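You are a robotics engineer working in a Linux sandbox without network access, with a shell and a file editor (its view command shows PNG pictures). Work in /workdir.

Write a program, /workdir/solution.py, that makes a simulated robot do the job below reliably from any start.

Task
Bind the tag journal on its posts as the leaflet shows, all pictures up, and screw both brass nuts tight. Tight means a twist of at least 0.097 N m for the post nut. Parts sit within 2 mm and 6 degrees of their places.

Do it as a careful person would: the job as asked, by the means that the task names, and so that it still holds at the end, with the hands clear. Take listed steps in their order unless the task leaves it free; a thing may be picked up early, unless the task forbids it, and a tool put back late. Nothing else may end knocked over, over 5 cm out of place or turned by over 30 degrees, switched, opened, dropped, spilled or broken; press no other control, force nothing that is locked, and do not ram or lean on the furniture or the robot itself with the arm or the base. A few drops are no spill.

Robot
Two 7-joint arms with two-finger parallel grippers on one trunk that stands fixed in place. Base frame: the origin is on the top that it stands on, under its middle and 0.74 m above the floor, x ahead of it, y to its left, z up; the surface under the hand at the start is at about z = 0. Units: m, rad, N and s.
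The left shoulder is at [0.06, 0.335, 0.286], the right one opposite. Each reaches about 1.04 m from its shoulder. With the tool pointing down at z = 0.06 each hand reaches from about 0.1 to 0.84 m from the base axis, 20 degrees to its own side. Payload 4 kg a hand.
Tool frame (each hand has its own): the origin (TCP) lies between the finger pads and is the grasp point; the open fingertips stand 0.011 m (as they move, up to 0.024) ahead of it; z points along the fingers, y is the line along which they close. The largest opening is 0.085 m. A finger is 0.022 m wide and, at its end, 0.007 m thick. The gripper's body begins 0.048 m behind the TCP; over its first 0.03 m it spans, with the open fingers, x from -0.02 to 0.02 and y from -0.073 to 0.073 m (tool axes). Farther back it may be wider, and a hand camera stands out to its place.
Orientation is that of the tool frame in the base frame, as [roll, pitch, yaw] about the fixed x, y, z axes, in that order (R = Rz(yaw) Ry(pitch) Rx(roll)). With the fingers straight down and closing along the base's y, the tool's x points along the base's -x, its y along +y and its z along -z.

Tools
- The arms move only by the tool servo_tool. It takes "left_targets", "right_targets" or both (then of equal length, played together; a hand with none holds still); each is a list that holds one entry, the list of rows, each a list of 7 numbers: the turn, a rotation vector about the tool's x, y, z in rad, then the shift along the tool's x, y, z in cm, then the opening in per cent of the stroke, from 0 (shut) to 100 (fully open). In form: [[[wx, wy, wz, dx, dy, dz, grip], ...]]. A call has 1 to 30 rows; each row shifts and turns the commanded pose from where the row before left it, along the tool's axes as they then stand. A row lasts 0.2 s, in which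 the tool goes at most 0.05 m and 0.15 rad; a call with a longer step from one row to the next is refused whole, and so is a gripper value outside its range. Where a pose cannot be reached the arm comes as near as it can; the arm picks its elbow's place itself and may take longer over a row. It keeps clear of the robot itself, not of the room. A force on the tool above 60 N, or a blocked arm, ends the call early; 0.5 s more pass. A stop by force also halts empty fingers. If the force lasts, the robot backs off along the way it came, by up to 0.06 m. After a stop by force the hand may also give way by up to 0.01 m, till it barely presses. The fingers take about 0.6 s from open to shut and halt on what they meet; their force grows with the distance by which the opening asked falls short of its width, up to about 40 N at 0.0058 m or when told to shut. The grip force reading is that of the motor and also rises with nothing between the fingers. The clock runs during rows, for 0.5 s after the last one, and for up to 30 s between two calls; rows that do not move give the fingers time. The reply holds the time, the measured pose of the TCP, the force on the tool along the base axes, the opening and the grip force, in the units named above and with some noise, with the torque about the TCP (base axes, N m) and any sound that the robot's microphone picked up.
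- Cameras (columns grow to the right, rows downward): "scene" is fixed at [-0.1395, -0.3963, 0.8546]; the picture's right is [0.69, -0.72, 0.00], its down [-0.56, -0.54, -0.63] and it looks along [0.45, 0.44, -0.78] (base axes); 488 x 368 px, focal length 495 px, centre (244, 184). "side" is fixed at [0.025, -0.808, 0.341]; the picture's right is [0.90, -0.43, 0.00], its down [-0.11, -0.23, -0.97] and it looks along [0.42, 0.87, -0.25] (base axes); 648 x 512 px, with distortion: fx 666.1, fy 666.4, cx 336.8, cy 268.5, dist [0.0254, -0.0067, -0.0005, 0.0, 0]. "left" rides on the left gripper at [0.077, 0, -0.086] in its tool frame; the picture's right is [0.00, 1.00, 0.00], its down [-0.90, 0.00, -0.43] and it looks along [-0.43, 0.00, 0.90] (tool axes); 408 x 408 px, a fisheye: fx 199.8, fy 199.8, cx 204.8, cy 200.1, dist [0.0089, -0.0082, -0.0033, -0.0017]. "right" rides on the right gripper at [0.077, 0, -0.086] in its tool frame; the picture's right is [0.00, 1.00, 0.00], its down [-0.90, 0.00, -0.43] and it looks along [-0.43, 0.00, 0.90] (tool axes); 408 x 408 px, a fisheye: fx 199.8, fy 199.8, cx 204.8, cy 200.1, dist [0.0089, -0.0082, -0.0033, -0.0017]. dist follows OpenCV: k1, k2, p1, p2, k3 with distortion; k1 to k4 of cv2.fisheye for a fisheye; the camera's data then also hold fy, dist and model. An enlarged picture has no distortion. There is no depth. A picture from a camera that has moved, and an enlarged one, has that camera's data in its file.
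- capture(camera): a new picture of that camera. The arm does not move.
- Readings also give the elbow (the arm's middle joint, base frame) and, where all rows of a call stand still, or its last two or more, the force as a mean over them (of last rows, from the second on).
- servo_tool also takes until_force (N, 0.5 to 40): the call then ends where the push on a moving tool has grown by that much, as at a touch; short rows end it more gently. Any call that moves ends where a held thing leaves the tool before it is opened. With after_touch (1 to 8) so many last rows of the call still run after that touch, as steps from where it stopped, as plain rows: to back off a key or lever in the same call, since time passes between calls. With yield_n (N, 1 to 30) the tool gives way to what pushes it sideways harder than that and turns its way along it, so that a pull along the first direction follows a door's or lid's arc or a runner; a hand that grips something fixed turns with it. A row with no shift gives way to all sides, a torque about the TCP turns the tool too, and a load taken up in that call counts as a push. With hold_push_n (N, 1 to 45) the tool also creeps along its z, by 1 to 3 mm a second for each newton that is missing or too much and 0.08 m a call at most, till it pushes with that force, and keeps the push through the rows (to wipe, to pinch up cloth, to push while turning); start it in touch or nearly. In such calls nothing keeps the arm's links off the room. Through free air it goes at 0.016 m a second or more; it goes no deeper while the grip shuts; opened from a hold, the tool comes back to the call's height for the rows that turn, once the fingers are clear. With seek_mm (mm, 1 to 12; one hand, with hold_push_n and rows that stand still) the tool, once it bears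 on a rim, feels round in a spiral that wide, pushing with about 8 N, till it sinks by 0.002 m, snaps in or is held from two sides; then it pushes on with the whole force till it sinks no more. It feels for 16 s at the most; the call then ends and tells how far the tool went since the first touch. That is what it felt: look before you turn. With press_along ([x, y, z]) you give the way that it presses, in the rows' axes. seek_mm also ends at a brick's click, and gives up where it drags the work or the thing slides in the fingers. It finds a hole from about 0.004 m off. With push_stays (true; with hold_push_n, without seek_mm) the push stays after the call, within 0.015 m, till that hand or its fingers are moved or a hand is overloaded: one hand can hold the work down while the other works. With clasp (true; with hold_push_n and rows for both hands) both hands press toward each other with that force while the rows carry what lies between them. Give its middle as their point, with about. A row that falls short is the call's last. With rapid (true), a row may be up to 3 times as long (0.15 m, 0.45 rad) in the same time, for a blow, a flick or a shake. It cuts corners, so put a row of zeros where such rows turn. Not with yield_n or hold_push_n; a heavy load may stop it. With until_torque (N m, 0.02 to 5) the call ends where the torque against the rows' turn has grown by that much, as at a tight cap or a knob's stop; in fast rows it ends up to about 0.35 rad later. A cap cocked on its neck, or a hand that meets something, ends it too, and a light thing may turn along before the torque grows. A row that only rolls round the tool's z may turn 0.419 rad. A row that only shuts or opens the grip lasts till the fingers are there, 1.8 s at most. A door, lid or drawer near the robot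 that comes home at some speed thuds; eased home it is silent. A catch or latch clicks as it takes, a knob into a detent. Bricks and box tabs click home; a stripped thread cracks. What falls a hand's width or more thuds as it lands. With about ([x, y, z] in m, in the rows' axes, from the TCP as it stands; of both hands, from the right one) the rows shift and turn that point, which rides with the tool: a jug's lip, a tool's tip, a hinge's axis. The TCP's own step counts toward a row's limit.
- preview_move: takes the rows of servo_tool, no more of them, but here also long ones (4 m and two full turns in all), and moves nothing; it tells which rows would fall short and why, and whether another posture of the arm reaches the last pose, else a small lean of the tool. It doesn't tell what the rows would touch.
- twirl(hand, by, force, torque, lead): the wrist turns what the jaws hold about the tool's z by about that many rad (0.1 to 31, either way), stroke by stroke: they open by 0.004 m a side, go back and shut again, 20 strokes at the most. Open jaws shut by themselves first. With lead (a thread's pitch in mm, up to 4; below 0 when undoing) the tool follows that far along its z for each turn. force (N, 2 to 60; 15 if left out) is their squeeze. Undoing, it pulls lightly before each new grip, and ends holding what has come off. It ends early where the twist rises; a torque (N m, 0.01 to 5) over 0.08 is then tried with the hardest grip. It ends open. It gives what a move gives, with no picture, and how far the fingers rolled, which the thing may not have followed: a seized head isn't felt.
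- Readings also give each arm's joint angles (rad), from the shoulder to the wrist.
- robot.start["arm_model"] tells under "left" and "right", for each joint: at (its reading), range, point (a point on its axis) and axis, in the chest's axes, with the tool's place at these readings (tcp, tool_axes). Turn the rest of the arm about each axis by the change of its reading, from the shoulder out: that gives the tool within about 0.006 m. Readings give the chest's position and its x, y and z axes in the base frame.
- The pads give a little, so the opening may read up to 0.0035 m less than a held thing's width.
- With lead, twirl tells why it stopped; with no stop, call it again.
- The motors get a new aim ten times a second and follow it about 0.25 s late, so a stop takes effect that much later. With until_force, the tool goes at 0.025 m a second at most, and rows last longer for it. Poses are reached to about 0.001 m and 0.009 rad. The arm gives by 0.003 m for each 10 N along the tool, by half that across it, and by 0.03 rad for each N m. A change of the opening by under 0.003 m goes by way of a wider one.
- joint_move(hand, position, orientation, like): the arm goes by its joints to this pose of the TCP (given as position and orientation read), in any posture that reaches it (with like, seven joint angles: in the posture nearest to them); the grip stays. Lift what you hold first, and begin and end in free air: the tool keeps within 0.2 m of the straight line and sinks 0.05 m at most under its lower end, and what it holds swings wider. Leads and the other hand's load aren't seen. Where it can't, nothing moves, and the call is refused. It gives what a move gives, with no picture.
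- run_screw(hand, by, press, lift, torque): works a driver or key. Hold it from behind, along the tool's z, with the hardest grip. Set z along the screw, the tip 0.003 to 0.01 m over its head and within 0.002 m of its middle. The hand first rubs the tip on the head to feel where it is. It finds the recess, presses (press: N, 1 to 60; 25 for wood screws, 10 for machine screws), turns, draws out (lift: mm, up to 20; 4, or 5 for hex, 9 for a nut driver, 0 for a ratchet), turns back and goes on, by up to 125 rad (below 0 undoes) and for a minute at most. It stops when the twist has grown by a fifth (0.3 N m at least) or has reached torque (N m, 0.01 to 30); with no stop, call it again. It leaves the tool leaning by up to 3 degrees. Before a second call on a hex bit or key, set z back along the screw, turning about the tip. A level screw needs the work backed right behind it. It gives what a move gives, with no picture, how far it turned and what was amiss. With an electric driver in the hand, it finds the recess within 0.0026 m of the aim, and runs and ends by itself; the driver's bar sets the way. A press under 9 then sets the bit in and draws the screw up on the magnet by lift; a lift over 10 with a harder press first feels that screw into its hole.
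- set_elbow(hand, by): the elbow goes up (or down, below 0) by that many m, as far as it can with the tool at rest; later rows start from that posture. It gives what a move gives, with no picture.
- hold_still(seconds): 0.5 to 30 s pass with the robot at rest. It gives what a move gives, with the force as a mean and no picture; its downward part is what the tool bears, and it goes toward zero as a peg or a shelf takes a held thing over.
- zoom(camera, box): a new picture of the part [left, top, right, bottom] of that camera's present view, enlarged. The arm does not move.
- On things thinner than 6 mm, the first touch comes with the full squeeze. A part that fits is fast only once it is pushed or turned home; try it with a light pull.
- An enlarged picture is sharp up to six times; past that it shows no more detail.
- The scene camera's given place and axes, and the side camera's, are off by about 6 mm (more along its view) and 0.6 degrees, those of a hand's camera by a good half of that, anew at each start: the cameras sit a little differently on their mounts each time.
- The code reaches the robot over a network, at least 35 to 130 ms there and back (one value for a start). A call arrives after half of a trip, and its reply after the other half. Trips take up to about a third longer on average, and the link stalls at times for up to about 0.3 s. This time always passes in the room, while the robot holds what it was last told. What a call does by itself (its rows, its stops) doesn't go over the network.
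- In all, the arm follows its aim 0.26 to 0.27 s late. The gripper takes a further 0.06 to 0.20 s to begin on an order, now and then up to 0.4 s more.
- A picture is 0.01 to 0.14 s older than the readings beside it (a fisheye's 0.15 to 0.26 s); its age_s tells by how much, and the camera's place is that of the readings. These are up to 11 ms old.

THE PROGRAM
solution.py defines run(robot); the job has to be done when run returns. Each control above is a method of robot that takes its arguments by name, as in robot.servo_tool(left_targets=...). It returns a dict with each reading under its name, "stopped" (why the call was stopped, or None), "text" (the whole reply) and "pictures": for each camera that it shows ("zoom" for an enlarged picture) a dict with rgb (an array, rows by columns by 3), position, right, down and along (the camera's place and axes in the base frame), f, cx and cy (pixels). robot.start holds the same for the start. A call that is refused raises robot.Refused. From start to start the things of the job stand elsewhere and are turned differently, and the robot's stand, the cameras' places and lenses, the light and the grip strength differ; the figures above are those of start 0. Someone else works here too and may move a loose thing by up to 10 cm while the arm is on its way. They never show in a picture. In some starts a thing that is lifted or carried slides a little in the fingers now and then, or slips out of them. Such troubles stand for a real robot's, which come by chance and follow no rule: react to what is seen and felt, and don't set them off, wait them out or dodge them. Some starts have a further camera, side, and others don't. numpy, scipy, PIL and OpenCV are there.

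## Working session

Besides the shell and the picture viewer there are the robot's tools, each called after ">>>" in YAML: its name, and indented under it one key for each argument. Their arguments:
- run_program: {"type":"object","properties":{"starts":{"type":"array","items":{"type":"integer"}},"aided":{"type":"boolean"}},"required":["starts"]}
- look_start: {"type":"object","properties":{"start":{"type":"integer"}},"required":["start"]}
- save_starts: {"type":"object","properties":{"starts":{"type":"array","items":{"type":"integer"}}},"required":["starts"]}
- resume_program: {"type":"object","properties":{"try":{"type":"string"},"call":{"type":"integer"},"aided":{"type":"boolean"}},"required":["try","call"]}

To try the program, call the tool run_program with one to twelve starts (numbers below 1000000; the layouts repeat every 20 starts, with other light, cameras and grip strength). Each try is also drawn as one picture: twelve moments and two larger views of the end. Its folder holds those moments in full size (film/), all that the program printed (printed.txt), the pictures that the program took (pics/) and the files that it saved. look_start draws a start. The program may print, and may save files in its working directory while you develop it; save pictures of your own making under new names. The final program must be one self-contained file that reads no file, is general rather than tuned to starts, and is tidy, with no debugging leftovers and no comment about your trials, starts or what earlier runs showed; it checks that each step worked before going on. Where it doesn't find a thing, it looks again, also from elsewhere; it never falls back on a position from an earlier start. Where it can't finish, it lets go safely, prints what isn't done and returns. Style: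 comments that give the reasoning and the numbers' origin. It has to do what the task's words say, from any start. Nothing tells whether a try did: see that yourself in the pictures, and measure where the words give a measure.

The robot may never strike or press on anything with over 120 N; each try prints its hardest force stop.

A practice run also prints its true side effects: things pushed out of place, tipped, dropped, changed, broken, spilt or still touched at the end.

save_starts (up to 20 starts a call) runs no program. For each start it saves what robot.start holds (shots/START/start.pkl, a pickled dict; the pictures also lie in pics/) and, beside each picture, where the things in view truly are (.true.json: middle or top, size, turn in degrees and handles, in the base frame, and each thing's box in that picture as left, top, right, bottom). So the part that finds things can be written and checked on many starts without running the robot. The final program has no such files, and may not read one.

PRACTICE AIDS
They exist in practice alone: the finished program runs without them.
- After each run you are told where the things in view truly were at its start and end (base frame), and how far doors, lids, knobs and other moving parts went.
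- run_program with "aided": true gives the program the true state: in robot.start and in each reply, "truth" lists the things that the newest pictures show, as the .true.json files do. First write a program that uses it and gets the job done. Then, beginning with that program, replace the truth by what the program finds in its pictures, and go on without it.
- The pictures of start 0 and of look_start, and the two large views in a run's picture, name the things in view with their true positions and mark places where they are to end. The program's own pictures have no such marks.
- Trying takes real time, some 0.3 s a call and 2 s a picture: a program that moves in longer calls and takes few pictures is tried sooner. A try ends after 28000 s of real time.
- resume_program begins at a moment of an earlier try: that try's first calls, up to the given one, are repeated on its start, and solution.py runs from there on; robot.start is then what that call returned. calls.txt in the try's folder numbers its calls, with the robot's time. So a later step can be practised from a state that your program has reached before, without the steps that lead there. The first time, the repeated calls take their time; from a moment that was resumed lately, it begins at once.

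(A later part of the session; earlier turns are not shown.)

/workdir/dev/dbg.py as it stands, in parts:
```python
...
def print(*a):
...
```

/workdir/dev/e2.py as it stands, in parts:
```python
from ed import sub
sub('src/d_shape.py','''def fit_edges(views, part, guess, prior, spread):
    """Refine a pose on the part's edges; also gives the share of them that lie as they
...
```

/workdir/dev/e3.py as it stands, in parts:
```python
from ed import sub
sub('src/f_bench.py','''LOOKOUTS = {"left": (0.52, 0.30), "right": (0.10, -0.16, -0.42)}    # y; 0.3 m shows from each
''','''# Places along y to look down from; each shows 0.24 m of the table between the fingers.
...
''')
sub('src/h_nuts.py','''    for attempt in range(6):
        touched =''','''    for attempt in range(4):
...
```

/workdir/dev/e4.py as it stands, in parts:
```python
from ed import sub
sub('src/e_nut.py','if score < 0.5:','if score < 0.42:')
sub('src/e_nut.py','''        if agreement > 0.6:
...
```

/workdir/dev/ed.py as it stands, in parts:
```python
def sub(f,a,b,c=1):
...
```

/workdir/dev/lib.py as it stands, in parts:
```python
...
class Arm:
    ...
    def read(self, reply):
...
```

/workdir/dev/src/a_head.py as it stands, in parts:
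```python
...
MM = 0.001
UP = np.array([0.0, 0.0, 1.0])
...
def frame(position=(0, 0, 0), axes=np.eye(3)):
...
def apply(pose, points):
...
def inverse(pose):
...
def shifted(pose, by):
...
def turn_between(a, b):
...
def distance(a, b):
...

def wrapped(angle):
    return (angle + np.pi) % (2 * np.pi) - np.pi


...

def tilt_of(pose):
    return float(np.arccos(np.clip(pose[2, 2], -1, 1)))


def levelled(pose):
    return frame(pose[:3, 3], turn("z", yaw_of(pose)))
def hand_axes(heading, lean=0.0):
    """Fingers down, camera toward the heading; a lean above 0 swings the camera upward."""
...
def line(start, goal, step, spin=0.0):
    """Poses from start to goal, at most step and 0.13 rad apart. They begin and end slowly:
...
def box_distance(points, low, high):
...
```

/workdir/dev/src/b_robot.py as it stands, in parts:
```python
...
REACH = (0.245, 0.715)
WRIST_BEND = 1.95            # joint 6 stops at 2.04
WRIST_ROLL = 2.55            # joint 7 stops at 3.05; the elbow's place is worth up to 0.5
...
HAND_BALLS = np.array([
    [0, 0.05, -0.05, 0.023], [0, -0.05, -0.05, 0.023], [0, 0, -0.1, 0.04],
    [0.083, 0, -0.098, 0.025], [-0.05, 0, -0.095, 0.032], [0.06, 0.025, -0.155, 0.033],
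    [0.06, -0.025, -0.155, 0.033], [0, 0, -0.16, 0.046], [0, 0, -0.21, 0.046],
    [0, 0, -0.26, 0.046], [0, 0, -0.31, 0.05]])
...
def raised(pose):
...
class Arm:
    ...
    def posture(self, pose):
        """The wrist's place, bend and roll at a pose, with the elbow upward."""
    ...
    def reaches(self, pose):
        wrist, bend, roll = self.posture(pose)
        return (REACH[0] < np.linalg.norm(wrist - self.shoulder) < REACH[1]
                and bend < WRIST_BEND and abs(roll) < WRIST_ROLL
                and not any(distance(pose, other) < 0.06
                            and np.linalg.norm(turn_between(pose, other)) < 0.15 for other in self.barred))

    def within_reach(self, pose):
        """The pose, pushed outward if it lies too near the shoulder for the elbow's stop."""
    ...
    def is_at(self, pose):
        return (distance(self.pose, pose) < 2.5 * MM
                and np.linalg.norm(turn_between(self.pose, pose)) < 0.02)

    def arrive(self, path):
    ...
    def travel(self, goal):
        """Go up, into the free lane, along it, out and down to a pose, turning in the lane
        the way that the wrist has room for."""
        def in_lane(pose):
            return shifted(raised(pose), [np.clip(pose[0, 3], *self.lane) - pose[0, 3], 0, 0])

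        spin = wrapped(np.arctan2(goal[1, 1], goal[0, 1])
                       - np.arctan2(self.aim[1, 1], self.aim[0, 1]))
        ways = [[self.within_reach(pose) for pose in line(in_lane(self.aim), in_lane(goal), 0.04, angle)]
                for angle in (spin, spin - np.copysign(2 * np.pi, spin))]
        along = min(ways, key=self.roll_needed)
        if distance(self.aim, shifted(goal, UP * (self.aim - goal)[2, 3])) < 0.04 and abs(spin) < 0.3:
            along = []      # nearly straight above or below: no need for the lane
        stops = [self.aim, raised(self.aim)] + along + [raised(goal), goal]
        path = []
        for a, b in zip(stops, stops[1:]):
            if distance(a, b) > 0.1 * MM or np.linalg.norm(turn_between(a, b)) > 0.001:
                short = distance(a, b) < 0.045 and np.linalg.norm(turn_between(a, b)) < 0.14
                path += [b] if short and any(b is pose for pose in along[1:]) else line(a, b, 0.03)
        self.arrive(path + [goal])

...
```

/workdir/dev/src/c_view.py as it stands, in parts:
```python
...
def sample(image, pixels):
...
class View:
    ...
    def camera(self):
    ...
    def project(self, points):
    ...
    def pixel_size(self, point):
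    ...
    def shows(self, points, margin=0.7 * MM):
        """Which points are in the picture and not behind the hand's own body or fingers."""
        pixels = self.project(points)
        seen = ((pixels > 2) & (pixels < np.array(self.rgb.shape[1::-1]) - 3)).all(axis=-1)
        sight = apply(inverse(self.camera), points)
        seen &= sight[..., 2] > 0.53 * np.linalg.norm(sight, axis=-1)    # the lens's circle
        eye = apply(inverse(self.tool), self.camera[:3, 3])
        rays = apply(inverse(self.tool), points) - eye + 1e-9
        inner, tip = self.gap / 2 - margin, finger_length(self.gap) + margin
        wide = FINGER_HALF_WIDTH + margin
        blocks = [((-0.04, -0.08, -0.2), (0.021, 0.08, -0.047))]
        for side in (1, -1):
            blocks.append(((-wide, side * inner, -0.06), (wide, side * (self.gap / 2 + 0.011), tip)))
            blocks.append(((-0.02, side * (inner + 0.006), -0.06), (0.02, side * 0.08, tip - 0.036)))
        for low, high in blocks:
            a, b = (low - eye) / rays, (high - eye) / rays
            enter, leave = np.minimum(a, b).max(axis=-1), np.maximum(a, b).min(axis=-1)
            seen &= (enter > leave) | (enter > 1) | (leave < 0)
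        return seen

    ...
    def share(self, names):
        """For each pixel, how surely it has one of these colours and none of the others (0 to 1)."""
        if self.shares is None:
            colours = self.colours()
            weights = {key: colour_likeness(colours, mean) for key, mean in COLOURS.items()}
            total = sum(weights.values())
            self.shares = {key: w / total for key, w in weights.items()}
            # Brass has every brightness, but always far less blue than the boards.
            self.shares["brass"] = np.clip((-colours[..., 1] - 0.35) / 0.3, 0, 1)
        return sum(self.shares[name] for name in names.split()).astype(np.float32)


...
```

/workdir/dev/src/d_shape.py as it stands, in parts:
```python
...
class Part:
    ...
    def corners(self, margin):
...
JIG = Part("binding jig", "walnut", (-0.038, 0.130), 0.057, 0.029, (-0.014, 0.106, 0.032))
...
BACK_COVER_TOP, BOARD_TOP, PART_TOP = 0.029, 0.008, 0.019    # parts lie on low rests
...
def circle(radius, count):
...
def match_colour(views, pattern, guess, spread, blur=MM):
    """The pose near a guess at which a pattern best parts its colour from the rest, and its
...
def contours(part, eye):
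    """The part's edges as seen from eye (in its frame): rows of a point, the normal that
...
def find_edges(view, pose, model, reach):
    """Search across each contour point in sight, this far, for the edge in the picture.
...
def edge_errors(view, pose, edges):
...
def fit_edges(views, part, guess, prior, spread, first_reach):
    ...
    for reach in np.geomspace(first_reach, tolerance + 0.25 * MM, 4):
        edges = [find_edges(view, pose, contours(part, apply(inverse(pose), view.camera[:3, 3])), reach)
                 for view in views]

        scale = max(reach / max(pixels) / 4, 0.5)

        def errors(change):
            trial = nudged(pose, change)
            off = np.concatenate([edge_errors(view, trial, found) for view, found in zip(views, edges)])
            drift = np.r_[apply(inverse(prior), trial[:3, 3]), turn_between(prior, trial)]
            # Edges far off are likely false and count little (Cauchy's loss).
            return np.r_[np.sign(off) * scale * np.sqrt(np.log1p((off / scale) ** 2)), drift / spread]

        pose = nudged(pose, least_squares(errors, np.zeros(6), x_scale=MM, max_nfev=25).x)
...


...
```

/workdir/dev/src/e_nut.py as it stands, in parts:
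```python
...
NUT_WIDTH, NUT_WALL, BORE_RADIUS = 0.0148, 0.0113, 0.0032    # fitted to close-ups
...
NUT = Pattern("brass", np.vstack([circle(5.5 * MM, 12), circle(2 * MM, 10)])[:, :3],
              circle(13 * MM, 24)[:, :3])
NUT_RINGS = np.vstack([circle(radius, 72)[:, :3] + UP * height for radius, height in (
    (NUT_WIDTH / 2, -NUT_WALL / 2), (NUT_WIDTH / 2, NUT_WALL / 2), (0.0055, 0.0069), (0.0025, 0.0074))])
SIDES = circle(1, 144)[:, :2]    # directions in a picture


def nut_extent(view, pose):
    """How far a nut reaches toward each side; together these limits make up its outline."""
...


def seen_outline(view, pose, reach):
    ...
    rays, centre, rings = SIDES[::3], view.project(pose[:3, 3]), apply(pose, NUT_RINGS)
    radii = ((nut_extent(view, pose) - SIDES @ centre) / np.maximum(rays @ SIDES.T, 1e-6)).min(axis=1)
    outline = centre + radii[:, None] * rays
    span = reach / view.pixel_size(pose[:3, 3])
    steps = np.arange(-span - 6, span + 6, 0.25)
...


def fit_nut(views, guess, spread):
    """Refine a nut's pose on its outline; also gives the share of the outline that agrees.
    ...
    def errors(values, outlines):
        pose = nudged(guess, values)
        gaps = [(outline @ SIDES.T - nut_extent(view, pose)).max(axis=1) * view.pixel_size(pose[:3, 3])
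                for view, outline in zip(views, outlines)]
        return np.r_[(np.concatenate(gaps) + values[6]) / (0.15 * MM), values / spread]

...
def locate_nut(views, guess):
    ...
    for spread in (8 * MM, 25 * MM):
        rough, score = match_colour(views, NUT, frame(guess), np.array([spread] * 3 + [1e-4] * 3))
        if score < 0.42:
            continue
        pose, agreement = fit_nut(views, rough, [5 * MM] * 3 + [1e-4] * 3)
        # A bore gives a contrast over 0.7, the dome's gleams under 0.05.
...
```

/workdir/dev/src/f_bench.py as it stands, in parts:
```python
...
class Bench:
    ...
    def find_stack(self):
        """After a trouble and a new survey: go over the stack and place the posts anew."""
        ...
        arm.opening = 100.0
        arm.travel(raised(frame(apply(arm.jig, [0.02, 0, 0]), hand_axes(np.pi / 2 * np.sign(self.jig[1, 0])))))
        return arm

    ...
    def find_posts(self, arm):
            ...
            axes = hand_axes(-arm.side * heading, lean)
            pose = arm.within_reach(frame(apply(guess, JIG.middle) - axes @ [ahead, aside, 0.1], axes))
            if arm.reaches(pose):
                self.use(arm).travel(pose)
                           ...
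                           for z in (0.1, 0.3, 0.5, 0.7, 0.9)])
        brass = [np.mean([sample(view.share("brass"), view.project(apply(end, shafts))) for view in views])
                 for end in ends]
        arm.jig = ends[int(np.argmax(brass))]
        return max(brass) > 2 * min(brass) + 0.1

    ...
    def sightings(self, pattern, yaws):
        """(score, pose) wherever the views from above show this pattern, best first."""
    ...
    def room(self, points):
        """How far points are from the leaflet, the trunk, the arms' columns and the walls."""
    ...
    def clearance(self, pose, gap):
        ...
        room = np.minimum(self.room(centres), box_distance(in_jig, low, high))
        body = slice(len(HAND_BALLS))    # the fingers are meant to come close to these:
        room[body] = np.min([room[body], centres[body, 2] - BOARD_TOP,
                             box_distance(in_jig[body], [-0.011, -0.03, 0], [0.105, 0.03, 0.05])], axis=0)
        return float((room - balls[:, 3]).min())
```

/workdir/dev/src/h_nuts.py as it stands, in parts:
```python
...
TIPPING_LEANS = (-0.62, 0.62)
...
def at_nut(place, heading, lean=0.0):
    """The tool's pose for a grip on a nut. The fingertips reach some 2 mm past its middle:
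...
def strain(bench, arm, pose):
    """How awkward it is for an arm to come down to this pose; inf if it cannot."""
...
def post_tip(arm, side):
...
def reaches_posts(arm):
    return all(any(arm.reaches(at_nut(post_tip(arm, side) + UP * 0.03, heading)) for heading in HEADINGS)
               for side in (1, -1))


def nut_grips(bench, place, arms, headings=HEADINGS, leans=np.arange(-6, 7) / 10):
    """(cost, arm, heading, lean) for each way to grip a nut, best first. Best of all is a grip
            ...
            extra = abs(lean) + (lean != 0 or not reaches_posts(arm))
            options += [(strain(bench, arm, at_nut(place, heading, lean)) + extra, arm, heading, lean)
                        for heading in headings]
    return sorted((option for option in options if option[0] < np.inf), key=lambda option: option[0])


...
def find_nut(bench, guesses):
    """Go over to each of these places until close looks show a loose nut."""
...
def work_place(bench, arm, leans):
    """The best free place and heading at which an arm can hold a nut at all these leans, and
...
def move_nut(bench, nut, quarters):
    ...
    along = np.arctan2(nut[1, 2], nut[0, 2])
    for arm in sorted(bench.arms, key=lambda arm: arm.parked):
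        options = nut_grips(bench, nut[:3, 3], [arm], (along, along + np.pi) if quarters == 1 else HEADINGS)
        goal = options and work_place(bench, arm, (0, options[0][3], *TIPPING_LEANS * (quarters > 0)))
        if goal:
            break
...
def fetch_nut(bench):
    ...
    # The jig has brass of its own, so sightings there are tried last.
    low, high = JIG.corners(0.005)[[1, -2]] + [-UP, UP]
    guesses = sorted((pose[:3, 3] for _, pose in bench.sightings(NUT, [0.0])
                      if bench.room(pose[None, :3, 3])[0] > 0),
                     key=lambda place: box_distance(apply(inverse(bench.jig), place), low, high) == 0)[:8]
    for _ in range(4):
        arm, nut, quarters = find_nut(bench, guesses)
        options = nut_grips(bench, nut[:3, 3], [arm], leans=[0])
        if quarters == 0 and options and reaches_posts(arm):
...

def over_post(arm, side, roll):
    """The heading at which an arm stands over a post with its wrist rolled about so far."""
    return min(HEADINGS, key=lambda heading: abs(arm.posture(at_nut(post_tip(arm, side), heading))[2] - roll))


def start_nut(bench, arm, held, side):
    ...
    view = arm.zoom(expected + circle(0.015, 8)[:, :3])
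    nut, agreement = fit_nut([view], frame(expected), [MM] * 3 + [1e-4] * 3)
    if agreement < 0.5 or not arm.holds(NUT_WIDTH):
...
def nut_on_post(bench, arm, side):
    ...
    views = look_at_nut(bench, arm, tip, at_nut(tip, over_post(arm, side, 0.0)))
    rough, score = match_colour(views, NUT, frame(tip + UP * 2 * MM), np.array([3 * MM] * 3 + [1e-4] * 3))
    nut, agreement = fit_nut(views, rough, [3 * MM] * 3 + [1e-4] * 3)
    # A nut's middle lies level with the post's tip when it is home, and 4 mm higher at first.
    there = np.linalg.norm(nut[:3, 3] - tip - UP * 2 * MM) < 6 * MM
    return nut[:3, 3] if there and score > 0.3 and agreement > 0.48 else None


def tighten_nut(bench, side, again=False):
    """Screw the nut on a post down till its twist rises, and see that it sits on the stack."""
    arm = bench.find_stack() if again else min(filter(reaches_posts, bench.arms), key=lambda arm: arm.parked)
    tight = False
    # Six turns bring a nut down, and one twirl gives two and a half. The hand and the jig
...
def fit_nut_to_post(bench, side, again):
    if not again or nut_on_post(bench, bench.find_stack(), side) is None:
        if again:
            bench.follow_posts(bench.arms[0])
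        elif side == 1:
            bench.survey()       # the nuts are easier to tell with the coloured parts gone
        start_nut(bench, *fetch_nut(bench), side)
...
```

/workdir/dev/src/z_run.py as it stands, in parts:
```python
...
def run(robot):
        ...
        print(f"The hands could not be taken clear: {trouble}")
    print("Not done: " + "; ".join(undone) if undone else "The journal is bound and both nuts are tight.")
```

```bash
cd /workdir/dev; cp -r src src_bak_031; cat > tidy1.py <<'EOF'
from ed import sub
sub('src/a_head.py','''def tilt_of(pose):
    return float(np.arccos(np.clip(pose[2, 2], -1, 1)))


''','')
sub('src/b_robot.py','''        wrist, bend, roll = self.posture(pose)
        return (REACH[0] < np.linalg.norm(wrist - self.shoulder) < REACH[1]
                and bend < WRIST_BEND and abs(roll) < WRIST_ROLL
                and not any(distance(pose, other) < 0.06
                            and np.linalg.norm(turn_between(pose, other)) < 0.15 for other in self.barred))
''','''        wrist, bend, roll = self.posture(pose)
        return (REACH[0] < np.linalg.norm(wrist - self.shoulder) < REACH[1]
                and bend < WRIST_BEND and abs(roll) < WRIST_ROLL
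                and not any(is_near(pose, other, 0.06, 0.15) for other in self.barred))
''')
sub('src/a_head.py','''def wrapped(angle):''','''def is_near(a, b, shift, angle):
    return distance(a, b) < shift and np.linalg.norm(turn_between(a, b)) < angle


def wrapped(angle):''')
sub('src/b_robot.py','''        return (distance(self.pose, pose) < 2.5 * MM
                and np.linalg.norm(turn_between(self.pose, pose)) < 0.02)
''','''        return is_near(self.pose, pose, 2.5 * MM, 0.02)
''')
sub('src/b_robot.py','''        ways = [[self.within_reach(pose) for pose in line(in_lane(self.aim), in_lane(goal), 0.04, angle)]
                for angle in (spin, spin - np.copysign(2 * np.pi, spin))]
        along = min(ways, key=self.roll_needed)
        if distance(self.aim, shifted(goal, UP * (self.aim - goal)[2, 3])) < 0.04 and abs(spin) < 0.3:
''','''        ways = [list(map(self.within_reach, line(in_lane(self.aim), in_lane(goal), 0.04, angle)))
                for angle in (spin, spin - np.copysign(2 * np.pi, spin))]
        along = min(ways, key=self.roll_needed)
        if np.linalg.norm((self.aim - goal)[:2, 3]) < 0.04 and abs(spin) < 0.3:
''')
sub('src/b_robot.py','''            if distance(a, b) > 0.1 * MM or np.linalg.norm(turn_between(a, b)) > 0.001:
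                short = distance(a, b) < 0.045 and np.linalg.norm(turn_between(a, b)) < 0.14
                path += [b] if short and any(b is pose for pose in along[1:]) else line(a, b, 0.03)
''','''            if not is_near(a, b, 0.1 * MM, 0.001):
                one_row = is_near(a, b, 0.045, 0.14) and any(b is pose for pose in along[1:])
                path += [b] if one_row else line(a, b, 0.03)
''')
sub('src/c_view.py','''        for side in (1, -1):
            blocks.append(((-wide, side * inner, -0.06), (wide, side * (self.gap / 2 + 0.011), tip)))
            blocks.append(((-0.02, side * (inner + 0.006), -0.06), (0.02, side * 0.08, tip - 0.036)))
''','''        for s in (1, -1):    # each side's finger, and the links behind it
            blocks.append(((-wide, s * inner, -0.06), (wide, s * (self.gap / 2 + 0.011), tip)))
            blocks.append(((-0.02, s * (inner + 0.006), -0.06), (0.02, s * 0.08, tip - 0.036)))
''')
sub('src/c_view.py','''"""For each pixel, how surely it has one of these colours and none of the others (0 to 1)."""''','''"""For each pixel, how surely it has one of these colours and no other (0 to 1)."""''')
sub('src/d_shape.py','''        edges = [find_edges(view, pose, contours(part, apply(inverse(pose), view.camera[:3, 3])), reach)
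                 for view in views]

        scale''','''        models = [contours(part, apply(inverse(pose), view.camera[:3, 3])) for view in views]
        edges = [find_edges(view, pose, model, reach) for view, model in zip(views, models)]
        scale''')
sub('src/d_shape.py','''            off = np.concatenate([edge_errors(view, trial, found) for view, found in zip(views, edges)])
''','''            off = np.concatenate([edge_errors(view, trial, found)
                                  for view, found in zip(views, edges)])
''')
sub('src/d_shape.py','''            return np.r_[np.sign(off) * scale * np.sqrt(np.log1p((off / scale) ** 2)), drift / spread]
''','''            softened = np.sign(off) * scale * np.sqrt(np.log1p((off / scale) ** 2))
            return np.r_[softened, drift / spread]
''')
sub('src/e_nut.py','''NUT_RINGS = np.vstack([circle(radius, 72)[:, :3] + UP * height for radius, height in (
    (NUT_WIDTH / 2, -NUT_WALL / 2), (NUT_WIDTH / 2, NUT_WALL / 2), (0.0055, 0.0069), (0.0025, 0.0074))])
''','''# Rings (radius, height) at both ends of the wall and on the dome.
NUT_RINGS = np.vstack([circle(radius, 72)[:, :3] + UP * height for radius, height in (
    (NUT_WIDTH / 2, -NUT_WALL / 2), (NUT_WIDTH / 2, NUT_WALL / 2),
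    (0.0055, 0.0069), (0.0025, 0.0074))])
''')
sub('src/e_nut.py','''    radii = ((nut_extent(view, pose) - SIDES @ centre) / np.maximum(rays @ SIDES.T, 1e-6)).min(axis=1)
    outline = centre + radii[:, None] * rays
''','''    limits = (nut_extent(view, pose) - SIDES @ centre) / np.maximum(rays @ SIDES.T, 1e-6)
    outline = centre + limits.min(axis=1, keepdims=True) * rays
''')
sub('src/e_nut.py','''        gaps = [(outline @ SIDES.T - nut_extent(view, pose)).max(axis=1) * view.pixel_size(pose[:3, 3])
                for view, outline in zip(views, outlines)]
''','''        gaps = [(outline @ SIDES.T - nut_extent(view, pose)).max(axis=1)
                * view.pixel_size(pose[:3, 3]) for view, outline in zip(views, outlines)]
''')
sub('src/f_bench.py','''        arm.travel(raised(frame(apply(arm.jig, [0.02, 0, 0]), hand_axes(np.pi / 2 * np.sign(self.jig[1, 0])))))
''','''        axes = hand_axes(np.pi / 2 * np.sign(self.jig[1, 0]))    # the camera toward the free end
        arm.travel(raised(frame(apply(arm.jig, [0.02, 0, 0]), axes)))
''')
sub('src/f_bench.py','''            pose = arm.within_reach(frame(apply(guess, JIG.middle) - axes @ [ahead, aside, 0.1], axes))
''','''            place = apply(guess, JIG.middle) - axes @ [ahead, aside, 0.1]
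            pose = arm.within_reach(frame(place, axes))
''')
sub('src/f_bench.py','''        brass = [np.mean([sample(view.share("brass"), view.project(apply(end, shafts))) for view in views])
                 for end in ends]
''','''        brass = [np.mean([sample(view.share("brass"), view.project(apply(end, shafts)))
                          for view in views]) for end in ends]
''')
sub('src/f_bench.py','''        body = slice(len(HAND_BALLS))    # the fingers are meant to come close to these:
        room[body] = np.min([room[body], centres[body, 2] - BOARD_TOP,
                             box_distance(in_jig[body], [-0.011, -0.03, 0], [0.105, 0.03, 0.05])], axis=0)
''','''        body = slice(len(HAND_BALLS))    # the fingers are meant to come close to board and stack
        to_stack = box_distance(in_jig[body], [-0.011, -0.03, 0], [0.105, 0.03, 0.05])
        room[body] = np.min([room[body], centres[body, 2] - BOARD_TOP, to_stack], axis=0)
''')
sub('src/h_nuts.py','''    return all(any(arm.reaches(at_nut(post_tip(arm, side) + UP * 0.03, heading)) for heading in HEADINGS)
               for side in (1, -1))
''','''    return all(any(arm.reaches(at_nut(post_tip(arm, side) + UP * 0.03, heading))
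                   for heading in HEADINGS) for side in (1, -1))
''')
sub('src/h_nuts.py','''            options += [(strain(bench, arm, at_nut(place, heading, lean)) + extra, arm, heading, lean)
                        for heading in headings]
    return sorted((option for option in options if option[0] < np.inf), key=lambda option: option[0])
''','''            for heading in headings:
                cost = strain(bench, arm, at_nut(place, heading, lean)) + extra
                if cost < np.inf:
                    options.append((cost, arm, heading, lean))
    return sorted(options, key=lambda option: option[0])
''')
sub('src/h_nuts.py','''    for arm in sorted(bench.arms, key=lambda arm: arm.parked):
        options = nut_grips(bench, nut[:3, 3], [arm], (along, along + np.pi) if quarters == 1 else HEADINGS)
        goal = options and work_place(bench, arm, (0, options[0][3], *TIPPING_LEANS * (quarters > 0)))
''','''    headings = (along, along + np.pi) if quarters == 1 else HEADINGS
    leans = TIPPING_LEANS if quarters else ()
    for arm in sorted(bench.arms, key=lambda arm: arm.parked):
        options = nut_grips(bench, nut[:3, 3], [arm], headings)
        goal = options and work_place(bench, arm, (0, options[0][3], *leans))
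''')
sub('src/h_nuts.py','''    low, high = JIG.corners(0.005)[[1, -2]] + [-UP, UP]
    guesses = sorted((pose[:3, 3] for _, pose in bench.sightings(NUT, [0.0])
                      if bench.room(pose[None, :3, 3])[0] > 0),
                     key=lambda place: box_distance(apply(inverse(bench.jig), place), low, high) == 0)[:8]
''','''    jig = JIG.corners(0.005)[[1, -2]] + [-UP, UP]
    guesses = [pose[:3, 3] for _, pose in bench.sightings(NUT, [0.0])
               if bench.room(pose[None, :3, 3])[0] > 0]
    guesses.sort(key=lambda place: box_distance(apply(inverse(bench.jig), place), *jig) == 0)
''')
sub('src/h_nuts.py','''        arm, nut, quarters = find_nut(bench, guesses)
''','''        arm, nut, quarters = find_nut(bench, guesses[:8])
''')
sub('src/h_nuts.py','''    return min(HEADINGS, key=lambda heading: abs(arm.posture(at_nut(post_tip(arm, side), heading))[2] - roll))
''','''    rolls = [arm.posture(at_nut(post_tip(arm, side), heading))[2] for heading in HEADINGS]
    return HEADINGS[abs(np.array(rolls) - roll).argmin()]
''')
sub('src/h_nuts.py','''    rough, score = match_colour(views, NUT, frame(tip + UP * 2 * MM), np.array([3 * MM] * 3 + [1e-4] * 3))
    nut, agreement = fit_nut(views, rough, [3 * MM] * 3 + [1e-4] * 3)
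    # A nut's middle lies level with the post's tip when it is home, and 4 mm higher at first.
    there = np.linalg.norm(nut[:3, 3] - tip - UP * 2 * MM) < 6 * MM
    return nut[:3, 3] if there and score > 0.3 and agreement > 0.48 else None
''','''    # A nut's middle lies level with the post's tip when it is home, and 4 mm higher at first.
    expected = frame(tip + UP * 2 * MM)
    rough, score = match_colour(views, NUT, expected, upright_within(3 * MM))
    nut, agreement = fit_nut(views, rough, upright_within(3 * MM))
    there = distance(nut, expected) < 6 * MM and score > 0.3 and agreement > 0.48
    return nut[:3, 3] if there else None
''')
sub('src/h_nuts.py','''fit_nut([view], frame(expected), [MM] * 3 + [1e-4] * 3)''','''fit_nut([view], frame(expected), upright_within(MM))''')
sub('src/e_nut.py','''def nut_extent(view, pose):''','''def upright_within(shift):
    """The spread of a pose that may be shifted this far, but not tilted."""
    return np.array([shift] * 3 + [1e-4] * 3)


def nut_extent(view, pose):''')
sub('src/e_nut.py','''match_colour(views, NUT, frame(guess), np.array([spread] * 3 + [1e-4] * 3))''','''match_colour(views, NUT, frame(guess), upright_within(spread))''')
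sub('src/e_nut.py','''fit_nut(views, rough, [5 * MM] * 3 + [1e-4] * 3)''','''fit_nut(views, rough, upright_within(5 * MM))''')
sub('src/h_nuts.py','''    arm = bench.find_stack() if again else min(filter(reaches_posts, bench.arms), key=lambda arm: arm.parked)
''','''    if again:
        bench.find_stack()
    arm = min(bench.arms, key=lambda arm: (not reaches_posts(arm), arm.parked))
''')
sub('src/z_run.py','''    print("Not done: " + "; ".join(undone) if undone else "The journal is bound and both nuts are tight.")
''','''    if undone:
        print("Not done: " + "; ".join(undone))
    else:
        print("The journal is bound and both nuts are tight.")
''')
EOF
python3 tidy1.py && python3 build.py dbg.py && awk 'length>100 {print FILENAME":"FNR}' src/*.py; python3 -c "import lib"; ls /workdir/runs | tail -12; ls /workdir/runs/030_* | head -30
```

```text
029_start34
029_start44
029_start54
029_start8
030_start0
030_start15
030_start19
030_start22
030_start24
030_start28
030_start31
030_start34
/workdir/runs/030_start0:
calls.txt
debug.txt
film
film.png
log.pkl
pics
printed.txt
solution.py

/workdir/runs/030_start15:
calls.txt
debug.txt
film
film.png
log.pkl
pics
printed.txt
solution.py

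/workdir/runs/030_start19:
calls.txt
debug.txt
film
film.png
log.pkl
pics
printed.txt
solution.py
```

```bash
cd /workdir/dev; cat > lint.py <<'EOF'
import ast, builtins, symtable, sys, re
src=open('/workdir/dev/lib.py').read()
top=symtable.symtable(src,'lib','exec')
defined={s.get_name() for s in top.get_symbols() if s.is_assigned() or s.is_imported() or s.is_namespace()}
def walk(t):
    for s in t.get_symbols():
        if s.is_global() and s.is_referenced() and s.get_name() not in defined and not hasattr(builtins,s.get_name()):
            print('undefined',s.get_name(),'in',t.get_name())
        if t.get_type()=='function' and s.is_local() and not s.is_referenced() and not s.is_parameter() and s.get_name()!='_' and not any(s.get_name() in c.get_identifiers() for c in t.get_children()):
            print('unused local',s.get_name(),'in',t.get_name())
    for c in t.get_children(): walk(c)
walk(top)
for n in defined:
    if len(re.findall(r'\b'+n+r'\b',src))<2: print('unused',n)
for n in set(re.findall(r'def (\w+)',src)):
    if len(re.findall(r'\b'+n+r'\b',src))<2: print('unused def',n)
EOF
python3 lint.py; diff -r src_bak_031 src | head -150; cat n8.py | head -30
```

```text
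unused local in_lane in travel
unused local total in share
unused local xs in sides
unused local ys in sides
unused local reach in calibrate
unused local pose in errors
undefined self in top
undefined arm in top
undefined count in top
unused local shafts in find_posts
unused local end in find_posts
unused local stops in plan
unused run
unused def __post_init__
unused def run
diff -r src_bak_031/a_head.py src/a_head.py
61a62,65
> def is_near(a, b, shift, angle):
>     return distance(a, b) < shift and np.linalg.norm(turn_between(a, b)) < angle
> 
> 
68,71d71
< 
< 
< def tilt_of(pose):
<     return float(np.arccos(np.clip(pose[2, 2], -1, 1)))
diff -r src_bak_031/b_robot.py src/b_robot.py
82,83c82
<                 and not any(distance(pose, other) < 0.06
<                             and np.linalg.norm(turn_between(pose, other)) < 0.15 for other in self.barred))
---
>                 and not any(is_near(pose, other, 0.06, 0.15) for other in self.barred))
112,113c111
<         return (distance(self.pose, pose) < 2.5 * MM
<                 and np.linalg.norm(turn_between(self.pose, pose)) < 0.02)
---
>         return is_near(self.pose, pose, 2.5 * MM, 0.02)
169c167
<         ways = [[self.within_reach(pose) for pose in line(in_lane(self.aim), in_lane(goal), 0.04, angle)]
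---
>         ways = [list(map(self.within_reach, line(in_lane(self.aim), in_lane(goal), 0.04, angle)))
172c170
<         if distance(self.aim, shifted(goal, UP * (self.aim - goal)[2, 3])) < 0.04 and abs(spin) < 0.3:
---
>         if np.linalg.norm((self.aim - goal)[:2, 3]) < 0.04 and abs(spin) < 0.3:
177,179c175,177
<             if distance(a, b) > 0.1 * MM or np.linalg.norm(turn_between(a, b)) > 0.001:
<                 short = distance(a, b) < 0.045 and np.linalg.norm(turn_between(a, b)) < 0.14
<                 path += [b] if short and any(b is pose for pose in along[1:]) else line(a, b, 0.03)
---
>             if not is_near(a, b, 0.1 * MM, 0.001):
>                 one_row = is_near(a, b, 0.045, 0.14) and any(b is pose for pose in along[1:])
>                 path += [b] if one_row else line(a, b, 0.03)
diff -r src_bak_031/c_view.py src/c_view.py
78,80c78,80
<         for side in (1, -1):
<             blocks.append(((-wide, side * inner, -0.06), (wide, side * (self.gap / 2 + 0.011), tip)))
<             blocks.append(((-0.02, side * (inner + 0.006), -0.06), (0.02, side * 0.08, tip - 0.036)))
---
>         for s in (1, -1):    # each side's finger, and the links behind it
>             blocks.append(((-wide, s * inner, -0.06), (wide, s * (self.gap / 2 + 0.011), tip)))
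>             blocks.append(((-0.02, s * (inner + 0.006), -0.06), (0.02, s * 0.08, tip - 0.036)))
91c91
<         """For each pixel, how surely it has one of these colours and none of the others (0 to 1)."""
---
>         """For each pixel, how surely it has one of these colours and no other (0 to 1)."""
diff -r src_bak_031/d_shape.py src/d_shape.py
235,237c235,236
<         edges = [find_edges(view, pose, contours(part, apply(inverse(pose), view.camera[:3, 3])), reach)
<                  for view in views]
< 
---
>         models = [contours(part, apply(inverse(pose), view.camera[:3, 3])) for view in views]
>         edges = [find_edges(view, pose, model, reach) for view, model in zip(views, models)]
242c241,242
<             off = np.concatenate([edge_errors(view, trial, found) for view, found in zip(views, edges)])
---
>             off = np.concatenate([edge_errors(view, trial, found)
>                                   for view, found in zip(views, edges)])
245c245,246
<             return np.r_[np.sign(off) * scale * np.sqrt(np.log1p((off / scale) ** 2)), drift / spread]
---
>             softened = np.sign(off) * scale * np.sqrt(np.log1p((off / scale) ** 2))
>             return np.r_[softened, drift / spread]
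diff -r src_bak_031/e_nut.py src/e_nut.py
5a6
> # Rings (radius, height) at both ends of the wall and on the dome.
7c8,9
<     (NUT_WIDTH / 2, -NUT_WALL / 2), (NUT_WIDTH / 2, NUT_WALL / 2), (0.0055, 0.0069), (0.0025, 0.0074))])
---
>     (NUT_WIDTH / 2, -NUT_WALL / 2), (NUT_WIDTH / 2, NUT_WALL / 2),
>     (0.0055, 0.0069), (0.0025, 0.0074))])
10a13,17
> def upright_within(shift):
>     """The spread of a pose that may be shifted this far, but not tilted."""
>     return np.array([shift] * 3 + [1e-4] * 3)
> 
> 
20,21c27,28
<     radii = ((nut_extent(view, pose) - SIDES @ centre) / np.maximum(rays @ SIDES.T, 1e-6)).min(axis=1)
<     outline = centre + radii[:, None] * rays
---
>     limits = (nut_extent(view, pose) - SIDES @ centre) / np.maximum(rays @ SIDES.T, 1e-6)
>     outline = centre + limits.min(axis=1, keepdims=True) * rays
38,39c45,46
<         gaps = [(outline @ SIDES.T - nut_extent(view, pose)).max(axis=1) * view.pixel_size(pose[:3, 3])
<                 for view, outline in zip(views, outlines)]
---
>         gaps = [(outline @ SIDES.T - nut_extent(view, pose)).max(axis=1)
>                 * view.pixel_size(pose[:3, 3]) for view, outline in zip(views, outlines)]
62c69
<         rough, score = match_colour(views, NUT, frame(guess), np.array([spread] * 3 + [1e-4] * 3))
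---
>         rough, score = match_colour(views, NUT, frame(guess), upright_within(spread))
65c72
<         pose, agreement = fit_nut(views, rough, [5 * MM] * 3 + [1e-4] * 3)
---
>         pose, agreement = fit_nut(views, rough, upright_within(5 * MM))
diff -r src_bak_031/f_bench.py src/f_bench.py
75c75,76
<         arm.travel(raised(frame(apply(arm.jig, [0.02, 0, 0]), hand_axes(np.pi / 2 * np.sign(self.jig[1, 0])))))
---
>         axes = hand_axes(np.pi / 2 * np.sign(self.jig[1, 0]))    # the camera toward the free end
>         arm.travel(raised(frame(apply(arm.jig, [0.02, 0, 0]), axes)))
100c101,102
<             pose = arm.within_reach(frame(apply(guess, JIG.middle) - axes @ [ahead, aside, 0.1], axes))
---
>             place = apply(guess, JIG.middle) - axes @ [ahead, aside, 0.1]
>             pose = arm.within_reach(frame(place, axes))
111,112c113,114
<         brass = [np.mean([sample(view.share("brass"), view.project(apply(end, shafts))) for view in views])
<                  for end in ends]
---
>         brass = [np.mean([sample(view.share("brass"), view.project(apply(end, shafts)))
>                           for view in views]) for end in ends]
196,198c198,200
<         body = slice(len(HAND_BALLS))    # the fingers are meant to come close to these:
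<         room[body] = np.min([room[body], centres[body, 2] - BOARD_TOP,
<                              box_distance(in_jig[body], [-0.011, -0.03, 0], [0.105, 0.03, 0.05])], axis=0)
---
>         body = slice(len(HAND_BALLS))    # the fingers are meant to come close to board and stack
>         to_stack = box_distance(in_jig[body], [-0.011, -0.03, 0], [0.105, 0.03, 0.05])
>         room[body] = np.min([room[body], centres[body, 2] - BOARD_TOP, to_stack], axis=0)
diff -r src_bak_031/h_nuts.py src/h_nuts.py
37,38c37,38
<     return all(any(arm.reaches(at_nut(post_tip(arm, side) + UP * 0.03, heading)) for heading in HEADINGS)
<                for side in (1, -1))
---
>     return all(any(arm.reaches(at_nut(post_tip(arm, side) + UP * 0.03, heading))
>                    for heading in HEADINGS) for side in (1, -1))
48,50c48,52
<             options += [(strain(bench, arm, at_nut(place, heading, lean)) + extra, arm, heading, lean)
<                         for heading in headings]
<     return sorted((option for option in options if option[0] < np.inf), key=lambda option: option[0])
---
>             for heading in headings:
>                 cost = strain(bench, arm, at_nut(place, heading, lean)) + extra
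>                 if cost < np.inf:
>                     options.append((cost, arm, heading, lean))
>     return sorted(options, key=lambda option: option[0])
94a97,98
>     headings = (along, along + np.pi) if quarters == 1 else HEADINGS
>     leans = TIPPING_LEANS if quarters else ()
96,97c100,101
<         options = nut_grips(bench, nut[:3, 3], [arm], (along, along + np.pi) if quarters == 1 else HEADINGS)
from v import *
import glob, lib
QS=[]
_f=lib.fit_nut
def f(views,guess,spread):
    p,q=_f(views,guess,spread); QS.append(round(float(q),2)); return p,q
lib.fit_nut=f
_m=lib.match_colour
def m(*a):
    p,s=_m(*a); QS.append(f'c{s:.2f}'); return p,s
lib.match_colour=m
for run in sorted(sum((glob.glob('../runs/'+a) for a in sys.argv[1:]),[])):
    run=run.split('/')[-1]; st,L=log(run); k=0
    while k<len(L):
        e=L[k]
        if e['kind']=='nut':
            pair=k+1<len(L) and L[k+1]['kind']=='nut' and np.allclose(L[k+1]['guess'],e['guess'])
            vs=[x['view'] for x in L[k:k+1+pair]]; QS.clear(); t=time.time()
            if e['q']==0 and e['guess'][2]<.05:
                r=lib.locate_nut(vs,e['guess']); print(run,k,'loose',r and (np.round(r[0][:3,3]*1e3,1).tolist(),r[1],np.round(r[0][:2,2],1).tolist()),'was',np.round(e['pose'][:3,3]*1e3,1),QS,f'{time.time()-t:.1f}s')
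            else:
                p,q=f(vs,frame(e['guess']),[(3 if pair else 1)*MM]*3+[1e-4]*3); print(run,k,'post' if pair else 'held',np.round((p-e['pose'])[:3,3]*1e3,1),QS,round(e['q'],2))
            k+=pair
        k+=1
```

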